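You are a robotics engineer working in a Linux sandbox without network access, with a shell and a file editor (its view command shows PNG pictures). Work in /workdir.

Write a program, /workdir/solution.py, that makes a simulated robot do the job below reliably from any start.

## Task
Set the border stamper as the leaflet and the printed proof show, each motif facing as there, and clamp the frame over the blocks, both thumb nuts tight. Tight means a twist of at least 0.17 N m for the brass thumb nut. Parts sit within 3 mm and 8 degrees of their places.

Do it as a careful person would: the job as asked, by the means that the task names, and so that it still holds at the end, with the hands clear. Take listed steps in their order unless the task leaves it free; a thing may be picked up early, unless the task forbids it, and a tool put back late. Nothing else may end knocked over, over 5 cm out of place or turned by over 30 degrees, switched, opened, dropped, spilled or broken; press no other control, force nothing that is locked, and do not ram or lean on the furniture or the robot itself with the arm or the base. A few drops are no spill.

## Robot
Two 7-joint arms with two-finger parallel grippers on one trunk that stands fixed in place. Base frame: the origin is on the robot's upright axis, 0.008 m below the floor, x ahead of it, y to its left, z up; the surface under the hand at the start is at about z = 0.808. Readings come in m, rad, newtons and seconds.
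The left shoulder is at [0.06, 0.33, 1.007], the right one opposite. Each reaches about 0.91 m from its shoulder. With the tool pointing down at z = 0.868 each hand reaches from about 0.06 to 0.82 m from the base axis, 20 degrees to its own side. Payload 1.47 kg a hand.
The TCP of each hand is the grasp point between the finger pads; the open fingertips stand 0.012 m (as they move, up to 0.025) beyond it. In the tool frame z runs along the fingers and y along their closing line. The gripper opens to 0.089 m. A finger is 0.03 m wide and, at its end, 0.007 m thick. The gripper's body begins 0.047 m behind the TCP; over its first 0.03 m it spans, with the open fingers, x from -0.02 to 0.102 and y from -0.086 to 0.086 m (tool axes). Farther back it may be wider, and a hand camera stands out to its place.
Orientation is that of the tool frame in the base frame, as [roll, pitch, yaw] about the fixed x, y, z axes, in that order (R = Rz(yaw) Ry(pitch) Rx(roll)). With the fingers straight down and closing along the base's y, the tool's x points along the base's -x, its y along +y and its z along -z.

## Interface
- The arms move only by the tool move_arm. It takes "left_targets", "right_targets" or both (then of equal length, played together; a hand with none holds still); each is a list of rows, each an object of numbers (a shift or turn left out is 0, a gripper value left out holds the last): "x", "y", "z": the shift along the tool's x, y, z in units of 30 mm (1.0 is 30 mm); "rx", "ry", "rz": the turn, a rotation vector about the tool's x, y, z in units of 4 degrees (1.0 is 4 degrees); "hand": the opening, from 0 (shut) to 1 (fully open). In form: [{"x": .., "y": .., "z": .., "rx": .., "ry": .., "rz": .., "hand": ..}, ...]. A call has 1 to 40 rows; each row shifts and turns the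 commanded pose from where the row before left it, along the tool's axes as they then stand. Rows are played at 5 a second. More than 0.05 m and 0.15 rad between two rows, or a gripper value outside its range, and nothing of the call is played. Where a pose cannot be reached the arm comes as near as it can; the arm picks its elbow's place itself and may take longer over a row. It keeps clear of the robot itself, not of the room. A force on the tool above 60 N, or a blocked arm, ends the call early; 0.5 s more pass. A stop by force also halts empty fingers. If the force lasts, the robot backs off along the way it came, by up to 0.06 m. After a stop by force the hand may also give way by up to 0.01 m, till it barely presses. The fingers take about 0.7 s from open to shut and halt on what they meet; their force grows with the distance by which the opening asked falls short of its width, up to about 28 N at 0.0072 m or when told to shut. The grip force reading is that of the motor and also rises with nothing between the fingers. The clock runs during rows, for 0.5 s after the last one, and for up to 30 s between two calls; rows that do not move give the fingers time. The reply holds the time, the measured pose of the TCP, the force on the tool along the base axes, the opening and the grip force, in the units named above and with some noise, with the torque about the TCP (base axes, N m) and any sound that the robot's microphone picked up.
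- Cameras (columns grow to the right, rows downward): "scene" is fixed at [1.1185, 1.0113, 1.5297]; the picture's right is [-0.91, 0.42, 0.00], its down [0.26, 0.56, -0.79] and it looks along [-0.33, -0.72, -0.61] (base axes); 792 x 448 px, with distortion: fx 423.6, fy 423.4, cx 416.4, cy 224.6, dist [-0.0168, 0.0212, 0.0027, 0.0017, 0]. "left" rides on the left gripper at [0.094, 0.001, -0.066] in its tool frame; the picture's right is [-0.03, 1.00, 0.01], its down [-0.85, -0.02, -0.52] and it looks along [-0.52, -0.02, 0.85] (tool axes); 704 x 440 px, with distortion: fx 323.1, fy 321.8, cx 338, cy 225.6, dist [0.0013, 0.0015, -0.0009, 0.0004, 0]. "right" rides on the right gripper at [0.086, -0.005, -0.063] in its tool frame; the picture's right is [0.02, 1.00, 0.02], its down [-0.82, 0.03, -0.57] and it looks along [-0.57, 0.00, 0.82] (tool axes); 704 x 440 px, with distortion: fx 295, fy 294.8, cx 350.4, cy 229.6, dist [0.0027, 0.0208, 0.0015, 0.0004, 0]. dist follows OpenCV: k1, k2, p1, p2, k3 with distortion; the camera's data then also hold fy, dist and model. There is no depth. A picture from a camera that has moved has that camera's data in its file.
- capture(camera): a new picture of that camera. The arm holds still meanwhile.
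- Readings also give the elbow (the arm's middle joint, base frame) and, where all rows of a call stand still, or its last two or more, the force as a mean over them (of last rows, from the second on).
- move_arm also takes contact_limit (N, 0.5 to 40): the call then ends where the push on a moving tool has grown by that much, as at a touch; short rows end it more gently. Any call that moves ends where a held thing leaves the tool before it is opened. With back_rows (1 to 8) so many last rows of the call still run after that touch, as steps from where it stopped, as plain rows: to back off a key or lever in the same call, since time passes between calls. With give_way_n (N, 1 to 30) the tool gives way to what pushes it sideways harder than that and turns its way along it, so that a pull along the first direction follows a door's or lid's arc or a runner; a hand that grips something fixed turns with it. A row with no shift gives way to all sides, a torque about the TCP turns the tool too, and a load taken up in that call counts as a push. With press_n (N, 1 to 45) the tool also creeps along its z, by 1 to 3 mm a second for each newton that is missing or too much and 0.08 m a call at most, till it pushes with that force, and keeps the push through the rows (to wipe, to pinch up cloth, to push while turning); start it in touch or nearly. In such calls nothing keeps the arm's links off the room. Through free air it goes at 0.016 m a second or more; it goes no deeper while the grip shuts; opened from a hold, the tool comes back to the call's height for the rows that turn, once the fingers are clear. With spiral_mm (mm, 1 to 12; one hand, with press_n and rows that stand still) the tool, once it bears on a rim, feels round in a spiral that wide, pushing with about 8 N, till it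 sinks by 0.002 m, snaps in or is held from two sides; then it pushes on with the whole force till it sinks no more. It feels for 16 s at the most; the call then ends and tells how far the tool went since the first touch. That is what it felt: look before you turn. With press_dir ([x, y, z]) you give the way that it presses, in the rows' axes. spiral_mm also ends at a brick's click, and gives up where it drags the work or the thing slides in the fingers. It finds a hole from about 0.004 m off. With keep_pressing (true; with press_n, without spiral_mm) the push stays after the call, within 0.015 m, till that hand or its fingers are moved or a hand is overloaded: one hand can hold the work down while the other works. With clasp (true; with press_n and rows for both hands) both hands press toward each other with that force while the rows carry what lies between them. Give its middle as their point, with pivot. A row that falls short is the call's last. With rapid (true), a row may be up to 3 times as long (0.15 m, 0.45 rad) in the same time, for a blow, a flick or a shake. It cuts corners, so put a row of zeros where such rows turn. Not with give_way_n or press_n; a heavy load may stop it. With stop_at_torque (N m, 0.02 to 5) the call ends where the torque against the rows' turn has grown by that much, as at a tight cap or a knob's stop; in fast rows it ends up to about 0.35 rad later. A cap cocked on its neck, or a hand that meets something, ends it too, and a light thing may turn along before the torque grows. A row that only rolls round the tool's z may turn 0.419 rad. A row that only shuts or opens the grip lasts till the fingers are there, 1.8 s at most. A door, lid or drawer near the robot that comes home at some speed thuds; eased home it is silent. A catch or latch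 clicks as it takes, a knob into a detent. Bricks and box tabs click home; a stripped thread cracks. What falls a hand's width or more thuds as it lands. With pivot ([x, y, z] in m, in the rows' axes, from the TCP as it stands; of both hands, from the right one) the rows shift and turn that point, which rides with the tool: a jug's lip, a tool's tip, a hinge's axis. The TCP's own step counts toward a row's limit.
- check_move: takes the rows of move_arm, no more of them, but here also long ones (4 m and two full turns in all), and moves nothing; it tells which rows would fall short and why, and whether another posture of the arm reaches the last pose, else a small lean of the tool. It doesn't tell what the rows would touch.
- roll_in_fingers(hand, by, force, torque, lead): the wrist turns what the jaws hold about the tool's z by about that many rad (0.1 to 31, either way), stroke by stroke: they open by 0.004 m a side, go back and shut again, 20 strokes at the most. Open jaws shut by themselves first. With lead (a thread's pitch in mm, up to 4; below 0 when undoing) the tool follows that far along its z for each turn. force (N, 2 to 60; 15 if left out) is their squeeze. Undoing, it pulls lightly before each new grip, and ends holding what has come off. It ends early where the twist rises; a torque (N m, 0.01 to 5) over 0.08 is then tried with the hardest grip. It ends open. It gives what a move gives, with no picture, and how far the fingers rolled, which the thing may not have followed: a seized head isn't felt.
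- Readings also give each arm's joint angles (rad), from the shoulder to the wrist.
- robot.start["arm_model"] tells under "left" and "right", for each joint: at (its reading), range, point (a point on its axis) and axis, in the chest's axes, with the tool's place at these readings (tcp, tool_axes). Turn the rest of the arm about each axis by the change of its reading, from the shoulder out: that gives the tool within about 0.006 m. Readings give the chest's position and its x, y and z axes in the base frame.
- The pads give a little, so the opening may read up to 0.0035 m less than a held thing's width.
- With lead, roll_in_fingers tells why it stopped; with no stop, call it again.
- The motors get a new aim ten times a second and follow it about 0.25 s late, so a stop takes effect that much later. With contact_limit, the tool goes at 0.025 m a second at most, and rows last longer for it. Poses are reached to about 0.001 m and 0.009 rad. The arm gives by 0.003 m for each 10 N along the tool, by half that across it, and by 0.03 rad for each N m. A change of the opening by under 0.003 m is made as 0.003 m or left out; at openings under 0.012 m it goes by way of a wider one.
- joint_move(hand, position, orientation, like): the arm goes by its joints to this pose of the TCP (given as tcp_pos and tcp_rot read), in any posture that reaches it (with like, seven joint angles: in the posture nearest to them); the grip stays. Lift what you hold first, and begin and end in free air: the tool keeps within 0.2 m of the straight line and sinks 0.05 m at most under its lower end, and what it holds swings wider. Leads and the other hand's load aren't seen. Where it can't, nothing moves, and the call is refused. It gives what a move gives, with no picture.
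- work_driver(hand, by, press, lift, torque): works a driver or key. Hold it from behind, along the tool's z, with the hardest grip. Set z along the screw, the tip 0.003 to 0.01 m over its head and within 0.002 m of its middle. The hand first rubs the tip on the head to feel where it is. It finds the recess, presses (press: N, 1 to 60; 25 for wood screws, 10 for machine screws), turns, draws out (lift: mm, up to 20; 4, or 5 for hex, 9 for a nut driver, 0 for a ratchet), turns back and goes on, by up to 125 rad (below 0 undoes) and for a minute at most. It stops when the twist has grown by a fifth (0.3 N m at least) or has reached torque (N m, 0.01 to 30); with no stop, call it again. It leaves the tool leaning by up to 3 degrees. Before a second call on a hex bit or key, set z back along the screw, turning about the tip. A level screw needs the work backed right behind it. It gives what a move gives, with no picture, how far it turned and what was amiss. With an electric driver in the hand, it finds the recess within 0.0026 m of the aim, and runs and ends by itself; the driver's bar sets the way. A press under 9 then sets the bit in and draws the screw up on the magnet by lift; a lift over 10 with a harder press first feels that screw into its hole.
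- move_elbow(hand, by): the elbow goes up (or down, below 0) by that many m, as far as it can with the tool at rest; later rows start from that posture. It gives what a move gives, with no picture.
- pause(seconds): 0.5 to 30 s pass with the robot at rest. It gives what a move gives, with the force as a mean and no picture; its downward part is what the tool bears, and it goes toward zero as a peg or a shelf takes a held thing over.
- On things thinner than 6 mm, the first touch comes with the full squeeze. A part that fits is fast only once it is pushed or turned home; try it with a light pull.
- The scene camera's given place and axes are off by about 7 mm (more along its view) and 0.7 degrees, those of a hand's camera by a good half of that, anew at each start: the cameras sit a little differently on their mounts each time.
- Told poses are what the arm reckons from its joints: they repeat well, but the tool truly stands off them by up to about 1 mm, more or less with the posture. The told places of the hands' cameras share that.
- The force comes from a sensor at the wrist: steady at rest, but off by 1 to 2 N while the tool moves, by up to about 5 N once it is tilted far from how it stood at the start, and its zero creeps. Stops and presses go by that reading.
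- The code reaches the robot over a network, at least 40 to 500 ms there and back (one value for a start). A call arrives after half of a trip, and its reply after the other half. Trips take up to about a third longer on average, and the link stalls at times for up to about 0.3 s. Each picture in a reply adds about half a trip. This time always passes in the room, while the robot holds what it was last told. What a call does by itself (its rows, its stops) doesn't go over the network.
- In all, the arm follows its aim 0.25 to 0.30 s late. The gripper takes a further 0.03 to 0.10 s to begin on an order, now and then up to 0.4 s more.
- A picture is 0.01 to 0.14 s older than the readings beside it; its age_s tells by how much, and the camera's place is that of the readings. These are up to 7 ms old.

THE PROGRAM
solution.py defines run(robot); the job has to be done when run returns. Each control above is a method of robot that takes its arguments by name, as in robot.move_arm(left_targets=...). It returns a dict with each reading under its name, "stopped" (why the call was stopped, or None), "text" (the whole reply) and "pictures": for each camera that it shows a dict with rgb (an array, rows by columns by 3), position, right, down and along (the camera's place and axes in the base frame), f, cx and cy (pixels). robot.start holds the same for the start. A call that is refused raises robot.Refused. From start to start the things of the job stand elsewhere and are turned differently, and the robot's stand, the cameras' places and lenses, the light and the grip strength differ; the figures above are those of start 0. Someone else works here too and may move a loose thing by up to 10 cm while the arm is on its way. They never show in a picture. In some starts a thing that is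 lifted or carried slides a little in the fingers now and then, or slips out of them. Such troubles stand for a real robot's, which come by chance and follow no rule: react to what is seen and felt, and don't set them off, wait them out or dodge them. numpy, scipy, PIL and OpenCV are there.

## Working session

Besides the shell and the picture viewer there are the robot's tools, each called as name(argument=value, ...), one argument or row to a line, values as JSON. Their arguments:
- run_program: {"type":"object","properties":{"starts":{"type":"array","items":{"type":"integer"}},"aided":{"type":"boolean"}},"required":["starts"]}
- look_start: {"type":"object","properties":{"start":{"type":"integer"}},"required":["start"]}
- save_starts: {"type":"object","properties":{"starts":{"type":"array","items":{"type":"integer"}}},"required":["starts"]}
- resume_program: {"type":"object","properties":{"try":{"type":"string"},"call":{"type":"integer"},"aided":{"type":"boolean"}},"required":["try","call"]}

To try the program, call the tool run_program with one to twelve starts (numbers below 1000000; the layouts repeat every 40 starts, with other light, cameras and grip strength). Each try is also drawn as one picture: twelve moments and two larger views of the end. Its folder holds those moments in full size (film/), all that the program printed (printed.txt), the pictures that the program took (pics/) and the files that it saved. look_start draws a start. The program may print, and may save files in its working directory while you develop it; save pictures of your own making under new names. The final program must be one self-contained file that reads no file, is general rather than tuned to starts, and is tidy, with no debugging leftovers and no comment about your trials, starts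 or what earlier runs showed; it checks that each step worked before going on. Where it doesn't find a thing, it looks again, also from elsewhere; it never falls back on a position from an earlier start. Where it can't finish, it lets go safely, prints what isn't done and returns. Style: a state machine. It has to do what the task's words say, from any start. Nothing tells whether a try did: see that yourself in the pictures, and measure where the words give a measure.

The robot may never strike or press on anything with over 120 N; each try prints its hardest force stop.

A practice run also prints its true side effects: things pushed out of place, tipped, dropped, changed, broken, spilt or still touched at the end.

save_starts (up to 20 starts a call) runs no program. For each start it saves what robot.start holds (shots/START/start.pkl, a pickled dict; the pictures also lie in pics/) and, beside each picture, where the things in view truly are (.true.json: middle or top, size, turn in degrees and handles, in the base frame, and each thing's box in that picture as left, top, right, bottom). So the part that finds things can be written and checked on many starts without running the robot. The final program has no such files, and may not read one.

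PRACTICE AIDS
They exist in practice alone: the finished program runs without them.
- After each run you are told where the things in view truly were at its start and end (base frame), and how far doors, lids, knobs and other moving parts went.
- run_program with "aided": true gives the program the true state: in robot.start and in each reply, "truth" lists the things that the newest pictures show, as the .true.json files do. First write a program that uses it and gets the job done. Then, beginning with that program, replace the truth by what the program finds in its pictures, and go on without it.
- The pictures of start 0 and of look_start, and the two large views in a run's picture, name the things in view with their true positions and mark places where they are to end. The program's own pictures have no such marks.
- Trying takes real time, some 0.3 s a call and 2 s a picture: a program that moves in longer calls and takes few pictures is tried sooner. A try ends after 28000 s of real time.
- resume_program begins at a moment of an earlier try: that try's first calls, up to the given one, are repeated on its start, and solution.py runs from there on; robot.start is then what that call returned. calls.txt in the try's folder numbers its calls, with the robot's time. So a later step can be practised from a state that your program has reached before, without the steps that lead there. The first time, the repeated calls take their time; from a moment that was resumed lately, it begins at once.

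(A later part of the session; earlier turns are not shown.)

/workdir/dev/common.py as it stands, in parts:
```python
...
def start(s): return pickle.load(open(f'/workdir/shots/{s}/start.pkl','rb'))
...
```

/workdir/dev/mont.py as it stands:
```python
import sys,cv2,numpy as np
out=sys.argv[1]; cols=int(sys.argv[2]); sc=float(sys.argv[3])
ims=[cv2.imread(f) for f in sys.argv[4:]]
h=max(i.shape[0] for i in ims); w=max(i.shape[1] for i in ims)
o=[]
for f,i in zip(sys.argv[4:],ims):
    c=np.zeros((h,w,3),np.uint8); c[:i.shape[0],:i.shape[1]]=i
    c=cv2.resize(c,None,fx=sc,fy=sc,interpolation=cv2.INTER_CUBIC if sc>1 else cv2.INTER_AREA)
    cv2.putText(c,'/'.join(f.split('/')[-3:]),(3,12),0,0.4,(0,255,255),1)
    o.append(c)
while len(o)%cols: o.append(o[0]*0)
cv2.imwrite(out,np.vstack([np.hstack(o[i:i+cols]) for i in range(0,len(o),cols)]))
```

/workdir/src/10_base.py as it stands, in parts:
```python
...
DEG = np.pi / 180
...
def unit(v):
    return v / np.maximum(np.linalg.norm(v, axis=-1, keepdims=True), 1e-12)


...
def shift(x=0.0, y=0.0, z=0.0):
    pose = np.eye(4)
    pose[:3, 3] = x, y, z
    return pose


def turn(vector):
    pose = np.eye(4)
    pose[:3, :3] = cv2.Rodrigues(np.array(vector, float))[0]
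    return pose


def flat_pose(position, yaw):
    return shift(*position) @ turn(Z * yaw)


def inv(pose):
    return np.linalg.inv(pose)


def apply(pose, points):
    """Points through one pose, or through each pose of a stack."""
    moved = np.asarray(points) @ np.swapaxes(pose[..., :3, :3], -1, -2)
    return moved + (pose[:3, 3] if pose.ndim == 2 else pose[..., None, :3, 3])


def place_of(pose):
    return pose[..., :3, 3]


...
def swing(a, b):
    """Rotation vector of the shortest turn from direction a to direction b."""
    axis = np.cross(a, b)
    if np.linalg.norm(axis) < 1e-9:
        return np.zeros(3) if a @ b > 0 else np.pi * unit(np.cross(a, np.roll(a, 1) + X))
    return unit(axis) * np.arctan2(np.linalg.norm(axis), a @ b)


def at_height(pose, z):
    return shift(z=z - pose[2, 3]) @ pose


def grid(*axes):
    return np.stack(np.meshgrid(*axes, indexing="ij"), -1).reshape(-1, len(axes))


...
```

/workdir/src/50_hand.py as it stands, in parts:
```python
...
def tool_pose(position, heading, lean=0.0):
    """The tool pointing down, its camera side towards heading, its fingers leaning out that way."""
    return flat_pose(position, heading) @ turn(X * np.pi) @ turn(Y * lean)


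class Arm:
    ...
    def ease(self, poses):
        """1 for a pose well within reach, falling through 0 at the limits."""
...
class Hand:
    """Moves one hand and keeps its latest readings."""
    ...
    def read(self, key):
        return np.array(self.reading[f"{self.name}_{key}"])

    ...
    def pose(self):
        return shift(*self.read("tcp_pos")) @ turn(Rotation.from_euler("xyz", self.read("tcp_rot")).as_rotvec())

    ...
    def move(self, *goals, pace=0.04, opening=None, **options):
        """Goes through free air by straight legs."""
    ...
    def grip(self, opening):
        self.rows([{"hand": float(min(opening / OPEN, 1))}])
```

```bash
cd /workdir; d=$(ls -d runs/* | tail -1); cut -c1-900 $d/printed.txt | head -18; python3 /workdir/dev/mont.py /workdir/view/a.png 2 1.3 $(ls $d/pics/*left.png | sed -n '2,3p;5p;$p')
```

```text
{'stopped': None, 'time': 14.5, 'left_tcp_pos': [0.3504, 0.6006, 1.1494], 'left_tcp_rot': [3.14, -0.002, -1.003], 'left_contact_force': [0.0, -0.2, 0.3], 'left_wrist_torque': [0.03, -0.01, 0.0], 'left_grip_width': 0.0887, 'left_gripper_force': 0.1, 'left_joint angles': [-0.312, -0.257, -0.361, 1.763, -0.087, 1.62, -1.67], "left joints allow a turn about the tool's z of": [1.396, -4.887]} [-0.75 -0.24  0.    1.76  0.    1.62 -1.75]
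{'stopped': None, 'time': 21.3, 'left_tcp_pos': [0.13, 0.8294, 1.15], 'left_tcp_rot': [3.136, 0.602, 3.136], 'left_contact_force': [0.0, 0.6, 0.4], 'left_wrist_torque': [-0.07, 0.03, -0.04], 'left_grip_width': 0.0887, 'left_gripper_force': 0.0, 'left_joint angles': [-1.059, 0.14, -0.73, 1.487, 0.682, 1.672, 1.375], "left joints allow a turn about the tool's z of": [4.363, -1.571]} [-1.71  0.11  0.    1.5   0.6   1.62  1.43]
{'stopped': None, 'time': 23.0, 'left_tcp_pos': [0.1495, 0.8298, 0.999], 'left_tcp_rot': [-3.133, 0.599, -3.135], 'left_contact_force': [-0.4, 0.6, 0.6], 'left_wrist_torque': [-0.06, 0.0, -0.04], 'left_grip_width': 0.0887, 'left_gripper_force': 0.1, 'left_joint angles': [-0.993, 0.155, -0.695, 1.88, 0.723, 1.311, 1.206], "left joints allow a turn about the tool's z of": [4.189, -1.92]} [-1.64  0.12  0.    1.89  0.63  1.26  1.26]
[([0.434, 0.065, 0.807], 14.0, 0, [0.799, 0.814])] [{'name': 'leaflet', 'centre': [0.37, 0.965, 0.932], 'size': [0.42, 0.193, 0.265], 'yaw': -89.0, 'tilt': 0, 'foot_top_z': [0.799, 1.065]}, {'name': 'proof board', 'centre': [0.316, 0.549, 0.807], 'size': [0.35, 0.105, 0.016], 'yaw': -89.0, 'tilt': 0, 'foot_top_z': [0.799, 0.815]}]
{'stopped': None, 'time': 27.6, 'left_tcp_pos': [0.1308, 0.9502, 1.1511], 'left_tcp_rot': [3.136, 0.604, 3.14], 'left_contact_force': [-0.1, 0.5, 0.7], 'left_wrist_torque': [-0.05, 0.05, -0.03], 'left_grip_width': 0.0887, 'left_gripper_force': 0.2, 'left_joint angles': [-1.567, 0.833, -0.579, 0.447, 1.093, 1.991, 1.571], "left joints allow a turn about the tool's z of": [4.712, -1.396]} [-1.7   0.76  0.    0.54  0.63  1.87  1.62]
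{'stopped': None, 'time': 30.1, 'left_tcp_pos': [0.1489, 0.9507, 0.9993], 'left_tcp_rot': [3.138, 0.602, 3.14], 'left_contact_force': [-0.2, 0.7, 0.3], 'left_wrist_torque': [-0.07, 0.01, -0.04], 'left_grip_width': 0.0887, 'left_gripper_force': 0.1, 'left_joint angles': [-1.208, 0.635, -0.672, 1.272, 0.963, 1.557, 1.215], "left joints allow a turn about the tool's z of": [4.363, -1.92]} [-1.64  0.54  0.    1.3   0.61  1.38  1.36]
[([0.434, 0.065, 0.807], 14.0, 0, [0.799, 0.814])] [{'name': 'leaflet', 'centre': [0.37, 0.965, 0.932], 'size': [0.42, 0.193, 0.265], 'yaw': -89.0, 'tilt': 0, 'foot_top_z': [0.799, 1.065]}]
[([0.434, 0.065, 0.807], 14.0, 0, [0.799, 0.814])] 
{'stopped': None, 'time': 51.1, 'left_tcp_pos': [0.4339, 0.065, 0.8306], 'left_tcp_rot': [3.142, -0.002, -0.599], 'left_contact_force': [0.0, -0.2, 0.1], 'left_mean force': [0.04, -0.14, 0.11], 'left_wrist_torque': [0.03, 0.02, 0.0], 'left_grip_width': 0.0252, 'left_gripper_force': 27.4, 'left_joint angles': [-0.061, 0.215, 0.684, 2.264, -0.206, 0.719, 0.169], "left joints allow a turn about the tool's z of": [3.84, -2.967]} [ 0.62  0.17  0.    2.27 -0.    0.71  0.02]
[([0.43, 0.39, 0.843], 117.0, 1, [0.835, 0.851])] 
{'stopped': "stopped in row 8 (left hand): the force on the tool changed by as much as was asked; the commanded pose now lies on the row's line, as far along as the tool got", 'time': 62.4, 'left_tcp_pos': [0.4301, 0.3891, 0.8603], 'left_tcp_rot': [3.14, 0.003, 1.199], 'left_contact_force': [1.1, 0.0, -2.5], 'left_wrist_torque': [0.04, 0.02, 0.01], 'left_grip_width': 0.0252, 'left_gripper_force': 28.1, 'left_joint angles': [-0.59, -0.164, 0.431, 2.539, 0.106, 0.756, 0.956], "left joints allow a turn about the tool's z of": [4.014, -2.094], 'stopped in row 8 (left hand)': "the force on the tool changed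 by as much as was asked; the commanded pose now lies on the row's line, as far along as the tool got"} [-0.16 -0.15  0.    2.54  0.    0.75  1.04]
[([0.43, 0.39, 0.837], 116.0, 0, [0.829, 0.844])] 
{'stopped': None, 'time': 80.3, 'left_tcp_pos': [0.4255, 0.3892, 0.86], 'left_tcp_rot': [3.136, -0.005, 1.185], 'left_contact_force': [5.1, -1.1, 3.0], 'left_mean force': [-0.13, -0.17, 4.92], 'left_wrist_torque': [0.13, 0.05, -0.01], 'left_grip_width': 0.0252, 'left_gripper_force': 27.7, 'left_joint angles': [-0.565, -0.183, 0.408, 2.56, 0.105, 0.744, 0.946], "left joints allow a turn about the tool's z of": [4.014, -2.793], 'the left tool went since the first touch': [-0.0045, -0.0001, -0.0004]} [-0.16 -0.17  0.    2.56 -0.    0.74  1.03]
[([0.426, 0.39, 0.837], 114.0, 0, [0.829, 0.844])] 
{'stopped': None, 'time': 83.6, 'left_tcp_pos': [0.4258, 0.3896, 0.8593], 'left_tcp_rot': [-3.137, 0.0, -1.611], 'left_contact_force': [2.9, 0.6, 5.6], 'left_wrist_torque': [-0.07, -0.01, 0.02], 'left_grip_width': 0.0252, 'left_gripper_force': 27.7, 'left_joint angles': [-0.258, -0.164, 0.096, 2.56, 0.026, 0.74, -1.792], "left joints allow a turn about the tool's z of": [1.222, -5.585]} [-0.16 -0.16  0.    2.56  0.    0.74 -1.77]
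[([0.426, 0.39, 0.836], -46.0, 0, [0.829, 0.844])] 
{'stopped': None, 'time': 133.0, 'left_tcp_pos': [0.4254, 0.39, 0.8578], 'left_tcp_rot': [3.141, 0.003, -1.643], 'left_contact_force': [0.1, -0.2, 0.1], 'left_mean force': [0.24, -0.12, -0.33], 'left_wrist_torque': [0.03, 0.01, 0.0], 'left_grip_width': 0.0383, 'left_gripper_force': 0.0, 'left_joint angles': [-0.035, -0.159, -0.127, 2.557, -0.035, 0.742, -1.778], 'fingers rolled': 12.601, 'strokes': 5} [-0.16 -0.16  0.    2.56 -0.    0.74 -1.8 ]
[([0.426, 0.39, 0.834], -48.0, 0, [0.827, 0.842])] 
```

View /workdir/view/a.png

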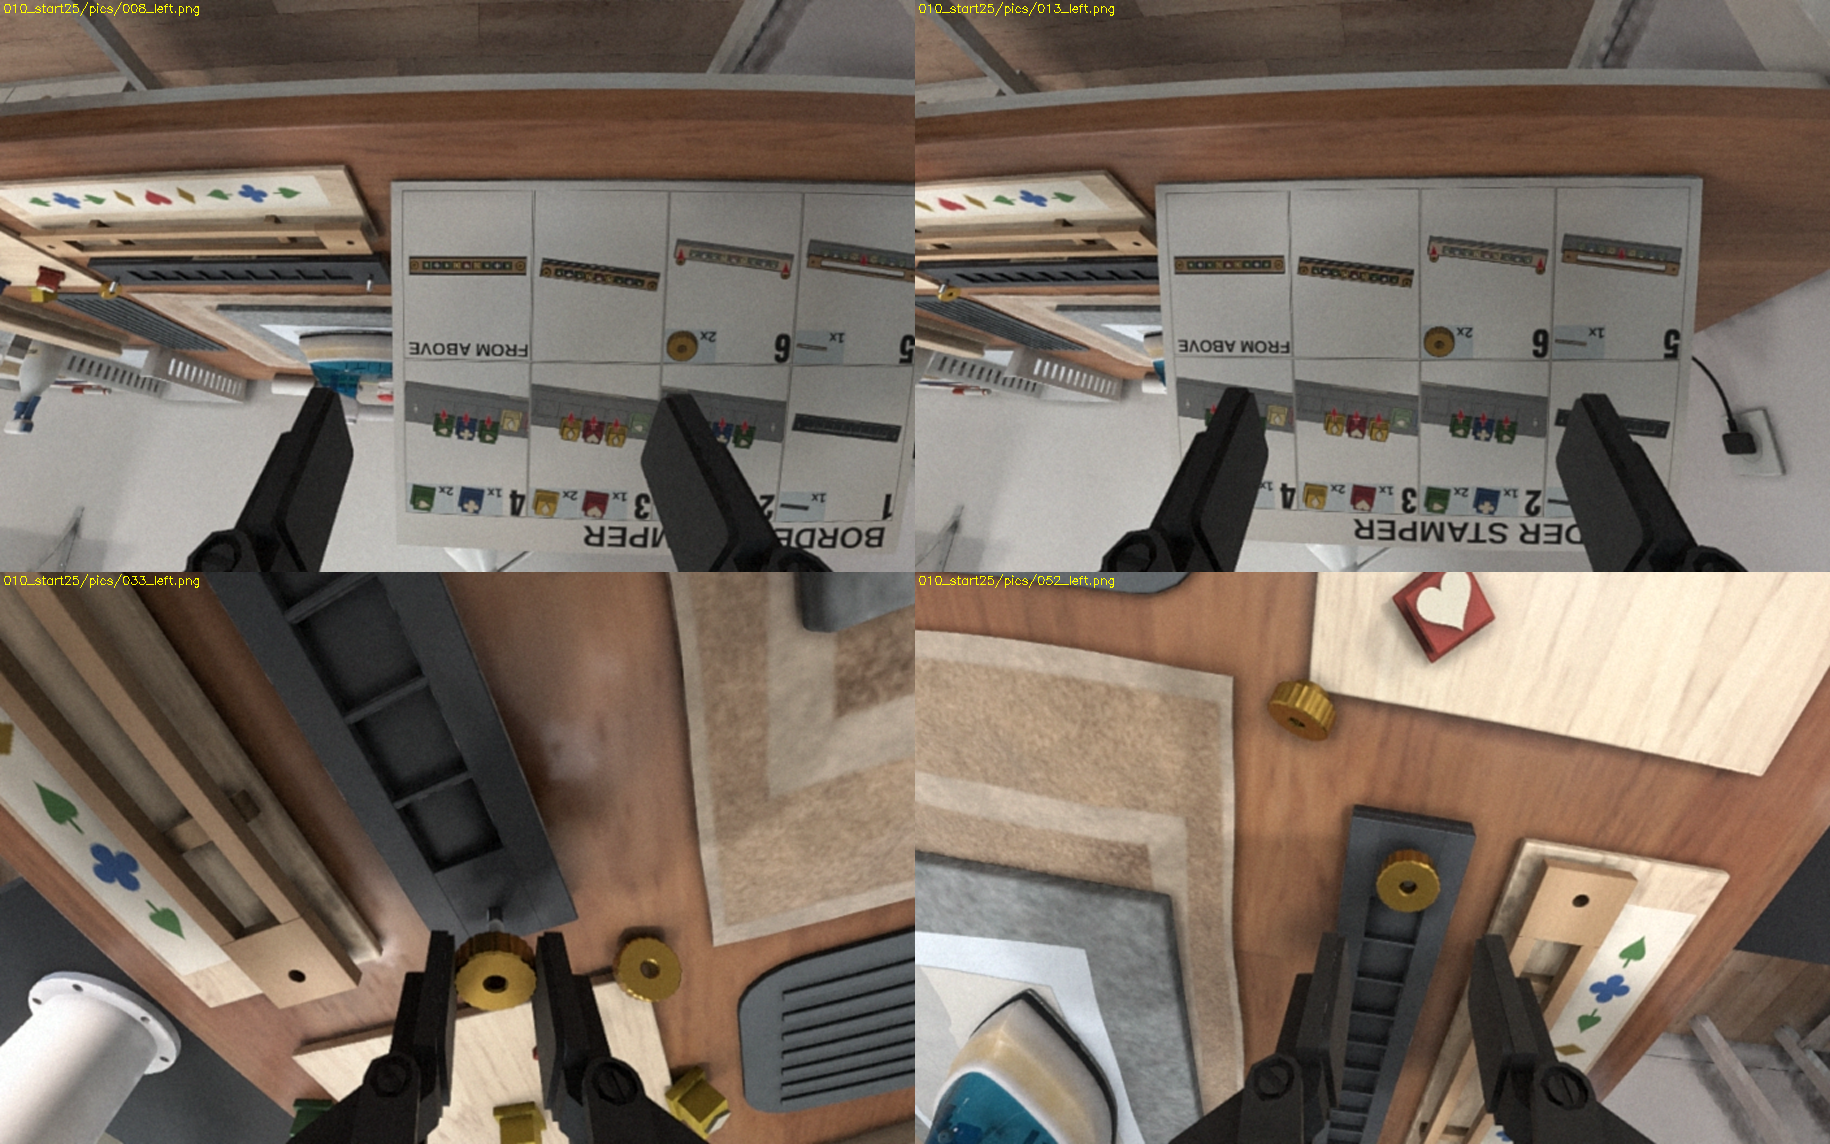

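```bash
cd /workdir; grep -ho '"name": *"proof board"[^}]*' shots/*/pics/000_scene.true.json | grep -o '"size[^]]*]' | sort | uniq -c
cat > dev/exp2.py <<'E'
import pickle
def run(robot):
    L=Hand(robot,'left');R=Hand(robot,'right')
    T=robot.start['truth']
    bed=[t for t in T if t['name']=='stamper bed'][0]
    z0=bed['foot_top_z'][0]
    B=flat_pose(bed['centre'][:2]+[z0],bed['yaw']*DEG)
    data=[]
    def cap(h,tag):
        r=robot.capture(camera=h.name);data.append((tag,h.name,r['pictures'][h.name],h.pose,h.opening,r['truth']))
    def mount(h):
        p=robot.start['pictures'][h.name];C=shift(*p['position']);C[:3,:3]=Rotation.from_matrix(np.array([p['right'],p['down'],p['along']]).T).as_matrix()
        return inv(h.pose)@C
    M={h:mount(h) for h in (L,R)}
    def look(h,tag,target,dist,heading,sx,sy):
        radial=np.arctan2(*(target-h.arm.shoulder)[1::-1])
        best=None
        for dh,a,b in grid([0,-.3,.3,-.6,.6],np.arange(-.8,.61,.1),np.arange(-.6,.61,.1)):
            d=turn(Z*radial)[:3,:3]@unit(np.array([a,b,1]))
            C=turn(swing(Z,d))@turn(Z*(radial+heading+dh-np.pi/2))@turn(X*(np.pi-0.12))
            P=shift(*target+dist*d)@C@inv(M[h])
            c=abs(dh)*.5+np.hypot(a-sx,b-sy)
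            if (best is None or c<best[0]) and h.arm.ease(P)>0.2 and P[2,3]>z0+0.1 and apply(inv(B),place_of(P))[0]>-0.07: best=c,P
        if best: h.move(best[1]);cap(h,tag)
    park=lambda h:h.move(at_height(h.pose,max(h.pose[2,3],1.0)) if h.arm.ease(at_height(h.pose,1.0))>0 else h.pose,tool_pose([0.25,h.side*0.52,1.17],h.side*0.8))
    L.move(tool_pose([0.4,0.35,1.18],np.pi),tool_pose([0.54,0.3,1.19],0,0.5));R.move(tool_pose([0.4,-0.3,1.18],np.pi),tool_pose([0.54,-0.15,1.19],0,0.5))
    cap(L,'high');cap(R,'high')
    park(R)
    for a in ((0.3,0,0,0),(0.28,-1.2,-0.4,-0.1),(0.27,0.9,0,-0.45)): look(L,'bed',apply(B,[0.01,-0.08,0]),*a)
    c=apply(B,[0.38,-0.075,0])
    for a in ((0.3,1.4,0.2,0.35),(0.27,0.2,-0.45,0),(0.3,-1.4,0.2,-0.3)): look(L,'parts',c,*a)
    park(L)
    for a in ((0.3,1.4,0.2,0.35),(0.25,0.5,-0.5,0),(0.28,-0.3,0,0),(0.3,-1.4,0.2,-0.3)): look(R,'parts',c,*a)
    pickle.dump((robot.start,data),open('data.pkl','wb'))
    if abs(bed['centre'][0]-0.798)<1e-6:
        g=shift(0.15,0,0.0235)@turn(Z*np.pi)@turn(X*np.pi)@turn(Y*0.15)
        print(R.arm.ease(B@g))
        R.move(shift(z=0.06)@B@g,opening=0.072);R.move(B@g,pace=0.01);R.grip(0)
        P=lambda s,a,y:B@shift(-0.16+s)@turn(Z*y)@turn(-Y*a)@shift(0.16)@g
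        for q in ((0,0.02,0),(0,0.17,0),(0.06,0.17,-0.03),(0.06,0.17,-0.1),(0.06,0.17,0),(0,0.17,0),(0,0.0,0)):
            R.move(P(*q),pace=0.005);r=robot.capture(camera='right')
            print(q,R.read('contact_force'),R.read('wrist_torque'),R.opening,apply(P(*q)@inv(g),[0,0,0.0175]).round(4),[t for t in r['truth'] if t['name']=='stamper bed'])
        R.grip(0.072);R.move(shift(z=0.06)@B@g)
E
cat src/10_base.py src/50_hand.py dev/exp2.py > solution.py
```

```text
     10 "size": [0.35, 0.105, 0.016]
```

run_program(
  starts=[7,0,1],
  aided=true,
)

```text
start 7: the program crashed; ended at 72 s after 33 calls; force stops 0; side effects: bs bed is still touched; picture: runs/011_start7/film.png
truly, at the start (base frame, m): stamper bed middle [0.798, 0.126, 0.82], turned -138.0 degrees; green leaf block middle [0.331, -0.108, 0.814], turned 30.0 degrees; blue flower block middle [0.526, -0.162, 0.822], turned -10.0 degrees; green leaf block middle [0.382, -0.024, 0.814], turned 174.0 degrees; yellow diamond block middle [0.653, -0.049, 0.822], turned 0.0 degrees; red heart block middle [0.584, -0.011, 0.822], turned -150.0 degrees; yellow diamond block middle [0.578, -0.093, 0.822], turned -170.0 degrees; green leaf block middle [0.534, -0.053, 0.822], turned -24.0 degrees; blue flower block middle [0.416, -0.197, 0.814], turned -156.0 degrees; green leaf block middle [0.477, 0.067, 0.814], turned -135.0 degrees; clamp frame middle [0.708, 0.2, 0.822], turned -131.0 degrees; brass thumb nut middle [0.357, -0.169, 0.81], turned 103.0 degrees; brass thumb nut middle [0.381, -0.277, 0.81], turned -170.0 degrees; block board middle [0.524, -0.062, 0.806], turned -134.0 degrees; filling cup middle [0.47, -0.37, 0.85], turned 76.0 degrees; proof board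 middle [0.689, 0.217, 0.81], turned -131.0 degrees
truly, at the end (base frame, m): stamper bed middle [0.799, 0.128, 0.837], turned -138.0 degrees; green leaf block middle [0.331, -0.108, 0.814], turned 30.0 degrees; blue flower block middle [0.526, -0.162, 0.822], turned -10.0 degrees; green leaf block middle [0.382, -0.024, 0.814], turned 174.0 degrees; yellow diamond block middle [0.653, -0.049, 0.822], turned 0.0 degrees; red heart block middle [0.584, -0.011, 0.822], turned -150.0 degrees; yellow diamond block middle [0.578, -0.093, 0.822], turned -170.0 degrees; green leaf block middle [0.534, -0.053, 0.822], turned -24.0 degrees; blue flower block middle [0.416, -0.197, 0.814], turned -156.0 degrees; green leaf block middle [0.477, 0.067, 0.814], turned -135.0 degrees; clamp frame middle [0.708, 0.2, 0.822], turned -131.0 degrees; brass thumb nut middle [0.357, -0.169, 0.81], turned 103.0 degrees; brass thumb nut middle [0.381, -0.277, 0.81], turned -170.0 degrees; block board middle [0.524, -0.062, 0.806], turned -134.0 degrees; proof board middle [0.689, 0.217, 0.81], turned -131.0 degrees; silicone iron rest middle [0.735, -0.259, 0.805], turned -43.0 degrees
truly, parts that move: trigger turns from 0 (shut) to 17 (open) degrees: -0 at the start, -0 to -0 on the way, -0 at the end; spray button slides from 0 (shut) to 5 (open) mm: -0 at the start, -0 to -0 on the way, -0 at the end; filler flap turns from 0 (shut) to 125 (open) degrees: 0 at the start, 0 to 0 on the way, 0 at the end
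0.7111029521595119
(0, 0.02, 0) [-1.4 -1.1 -8. ] [ 0.05 -0.04  0.07] 0.0562 [0.7983 0.1263 0.8227] [{'name': 'stamper bed', 'centre': [0.799, 0.126, 0.82], 'size': [0.35, 0.056, 0.035], 'yaw': -138.0, 'tilt': 0, 'foot_top_z': [0.802, 0.837]}]
Traceback (most recent call last):
  File "solution.py", line 333, in run
    R.move(P(*q),pace=0.005);r=robot.capture(camera='right')
    ~~~~~~^^^^^^^^^^^^^^^^^^
  File "solution.py", line 275, in move
    raise Setback(f"the {self.name} hand did not arrive: {stopped or 'out of reach'}")
<run_path>.Setback: the right hand did not arrive: out of reach

start 0: the program ran to its end; ended at 69 s after 27 calls; force stops 0; side effects: none; picture: runs/011_start0/film.png
truly, at the start (base frame, m): stamper bed middle [0.788, 0.069, 0.825], turned -140.0 degrees; green leaf block middle [0.638, -0.117, 0.82], turned 174.0 degrees; blue flower block middle [0.554, -0.125, 0.827], turned 99.0 degrees; green leaf block middle [0.506, 0.079, 0.82], turned 117.0 degrees; yellow diamond block middle [0.507, -0.034, 0.827], turned 9.0 degrees; red heart block middle [0.451, -0.231, 0.82], turned -102.0 degrees; yellow diamond block middle [0.405, -0.084, 0.827], turned -169.0 degrees; green leaf block middle [0.559, -0.034, 0.827], turned 150.0 degrees; blue flower block middle [0.373, -0.157, 0.82], turned -22.0 degrees; green leaf block middle [0.466, -0.144, 0.827], turned -76.0 degrees; clamp frame middle [0.758, 0.141, 0.825], turned -75.0 degrees; brass thumb nut middle [0.426, 0.02, 0.815], turned 149.0 degrees; brass thumb nut middle [0.365, -0.036, 0.815], turned -151.0 degrees; block board middle [0.511, -0.075, 0.812], turned -137.0 degrees; filling cup middle [0.466, -0.392, 0.855], turned 70.0 degrees;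 trigger middle [0.524, -0.5, 0.957], turned to -0.0 degrees (shut 0.0, open 17.0)
truly, at the end (base frame, m): stamper bed middle [0.788, 0.069, 0.825], turned -140.0 degrees; green leaf block middle [0.638, -0.117, 0.82], turned 174.0 degrees; blue flower block middle [0.554, -0.125, 0.827], turned 99.0 degrees; green leaf block middle [0.506, 0.079, 0.82], turned 117.0 degrees; yellow diamond block middle [0.507, -0.034, 0.827], turned 9.0 degrees; red heart block middle [0.451, -0.231, 0.82], turned -102.0 degrees; yellow diamond block middle [0.405, -0.084, 0.827], turned -169.0 degrees; green leaf block middle [0.559, -0.034, 0.827], turned 150.0 degrees; blue flower block middle [0.373, -0.157, 0.82], turned -22.0 degrees; green leaf block middle [0.466, -0.144, 0.827], turned -76.0 degrees; clamp frame middle [0.758, 0.141, 0.825], turned -75.0 degrees; brass thumb nut middle [0.426, 0.02, 0.815], turned 149.0 degrees; brass thumb nut middle [0.365, -0.036, 0.815], turned -151.0 degrees; block board middle [0.511, -0.075, 0.812], turned -137.0 degrees; wooden clapper middle [0.577, -0.359, 0.831], turned -49.0 degrees; filling cup middle [0.466, -0.392, 0.855], turned 70.0 degrees
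truly, parts that move: trigger turns from 0 (shut) to 17 (open) degrees: -0 at the start, -0 to -0 on the way, -0 at the end; spray button slides from 0 (shut) to 5 (open) mm: -0 at the start, -0 to -0 on the way, -0 at the end

start 1: the program ran to its end; ended at 63 s after 27 calls; force stops 0; side effects: none; picture: runs/011_start1/film.png
truly, at the start (base frame, m): stamper bed middle [0.746, 0.228, 0.811], turned -131.0 degrees; green leaf block middle [0.515, -0.031, 0.813], turned -74.0 degrees; blue flower block middle [0.621, -0.007, 0.805], turned -115.0 degrees; green leaf block middle [0.442, -0.066, 0.813], turned 91.0 degrees; yellow diamond block middle [0.466, -0.204, 0.805], turned -124.0 degrees; red heart block middle [0.538, -0.121, 0.805], turned 164.0 degrees; yellow diamond block middle [0.572, -0.077, 0.805], turned -27.0 degrees; green leaf block middle [0.303, -0.121, 0.805], turned 88.0 degrees; blue flower block middle [0.549, 0.097, 0.81], turned 55.0 degrees; green leaf block middle [0.556, 0.031, 0.813], turned -104.0 degrees; clamp frame middle [0.653, 0.284, 0.814], turned -130.0 degrees; brass thumb nut middle [0.325, -0.016, 0.806], turned -126.0 degrees; brass thumb nut middle [0.372, -0.063, 0.809], turned 57.0 degrees; block board middle [0.472, -0.007, 0.797], turned -128.0 degrees; filling cup middle [0.526, -0.365, 0.841], turned -1.0 degrees; wooden clapper middle [0.606, -0.287, 0.816], turned -32.0 degrees
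truly, at the end (base frame, m): stamper bed middle [0.746, 0.228, 0.811], turned -131.0 degrees; green leaf block middle [0.515, -0.031, 0.813], turned -74.0 degrees; blue flower block middle [0.621, -0.007, 0.805], turned -115.0 degrees; green leaf block middle [0.442, -0.066, 0.813], turned 91.0 degrees; yellow diamond block middle [0.466, -0.204, 0.805], turned -124.0 degrees; red heart block middle [0.538, -0.121, 0.805], turned 164.0 degrees; yellow diamond block middle [0.572, -0.077, 0.805], turned -27.0 degrees; green leaf block middle [0.303, -0.121, 0.805], turned 88.0 degrees; blue flower block middle [0.549, 0.097, 0.81], turned 55.0 degrees; green leaf block middle [0.556, 0.031, 0.813], turned -104.0 degrees; clamp frame middle [0.653, 0.284, 0.814], turned -130.0 degrees; brass thumb nut middle [0.325, -0.016, 0.806], turned -126.0 degrees; brass thumb nut middle [0.372, -0.063, 0.809], turned 57.0 degrees; block board middle [0.472, -0.007, 0.797], turned -128.0 degrees; wooden clapper middle [0.606, -0.287, 0.816], turned -32.0 degrees; silicone iron rest middle [0.724, -0.172, 0.797], turned -38.0 degrees
truly, parts that move: trigger turns from 0 (shut) to 17 (open) degrees: -0 at the start, -0 to -0 on the way, -0 at the end; filler flap turns from 0 (shut) to 125 (open) degrees: 0 at the start, 0 to 0 on the way, 0 at the end
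```

```bash
cd /workdir; d=$(ls -d runs/*_start0 | tail -1); python3 /workdir/dev/mont.py /workdir/view/a.png 3 0.85 $(ls $d/pics/*.png | tail -12)
```

```text
(no output)
```

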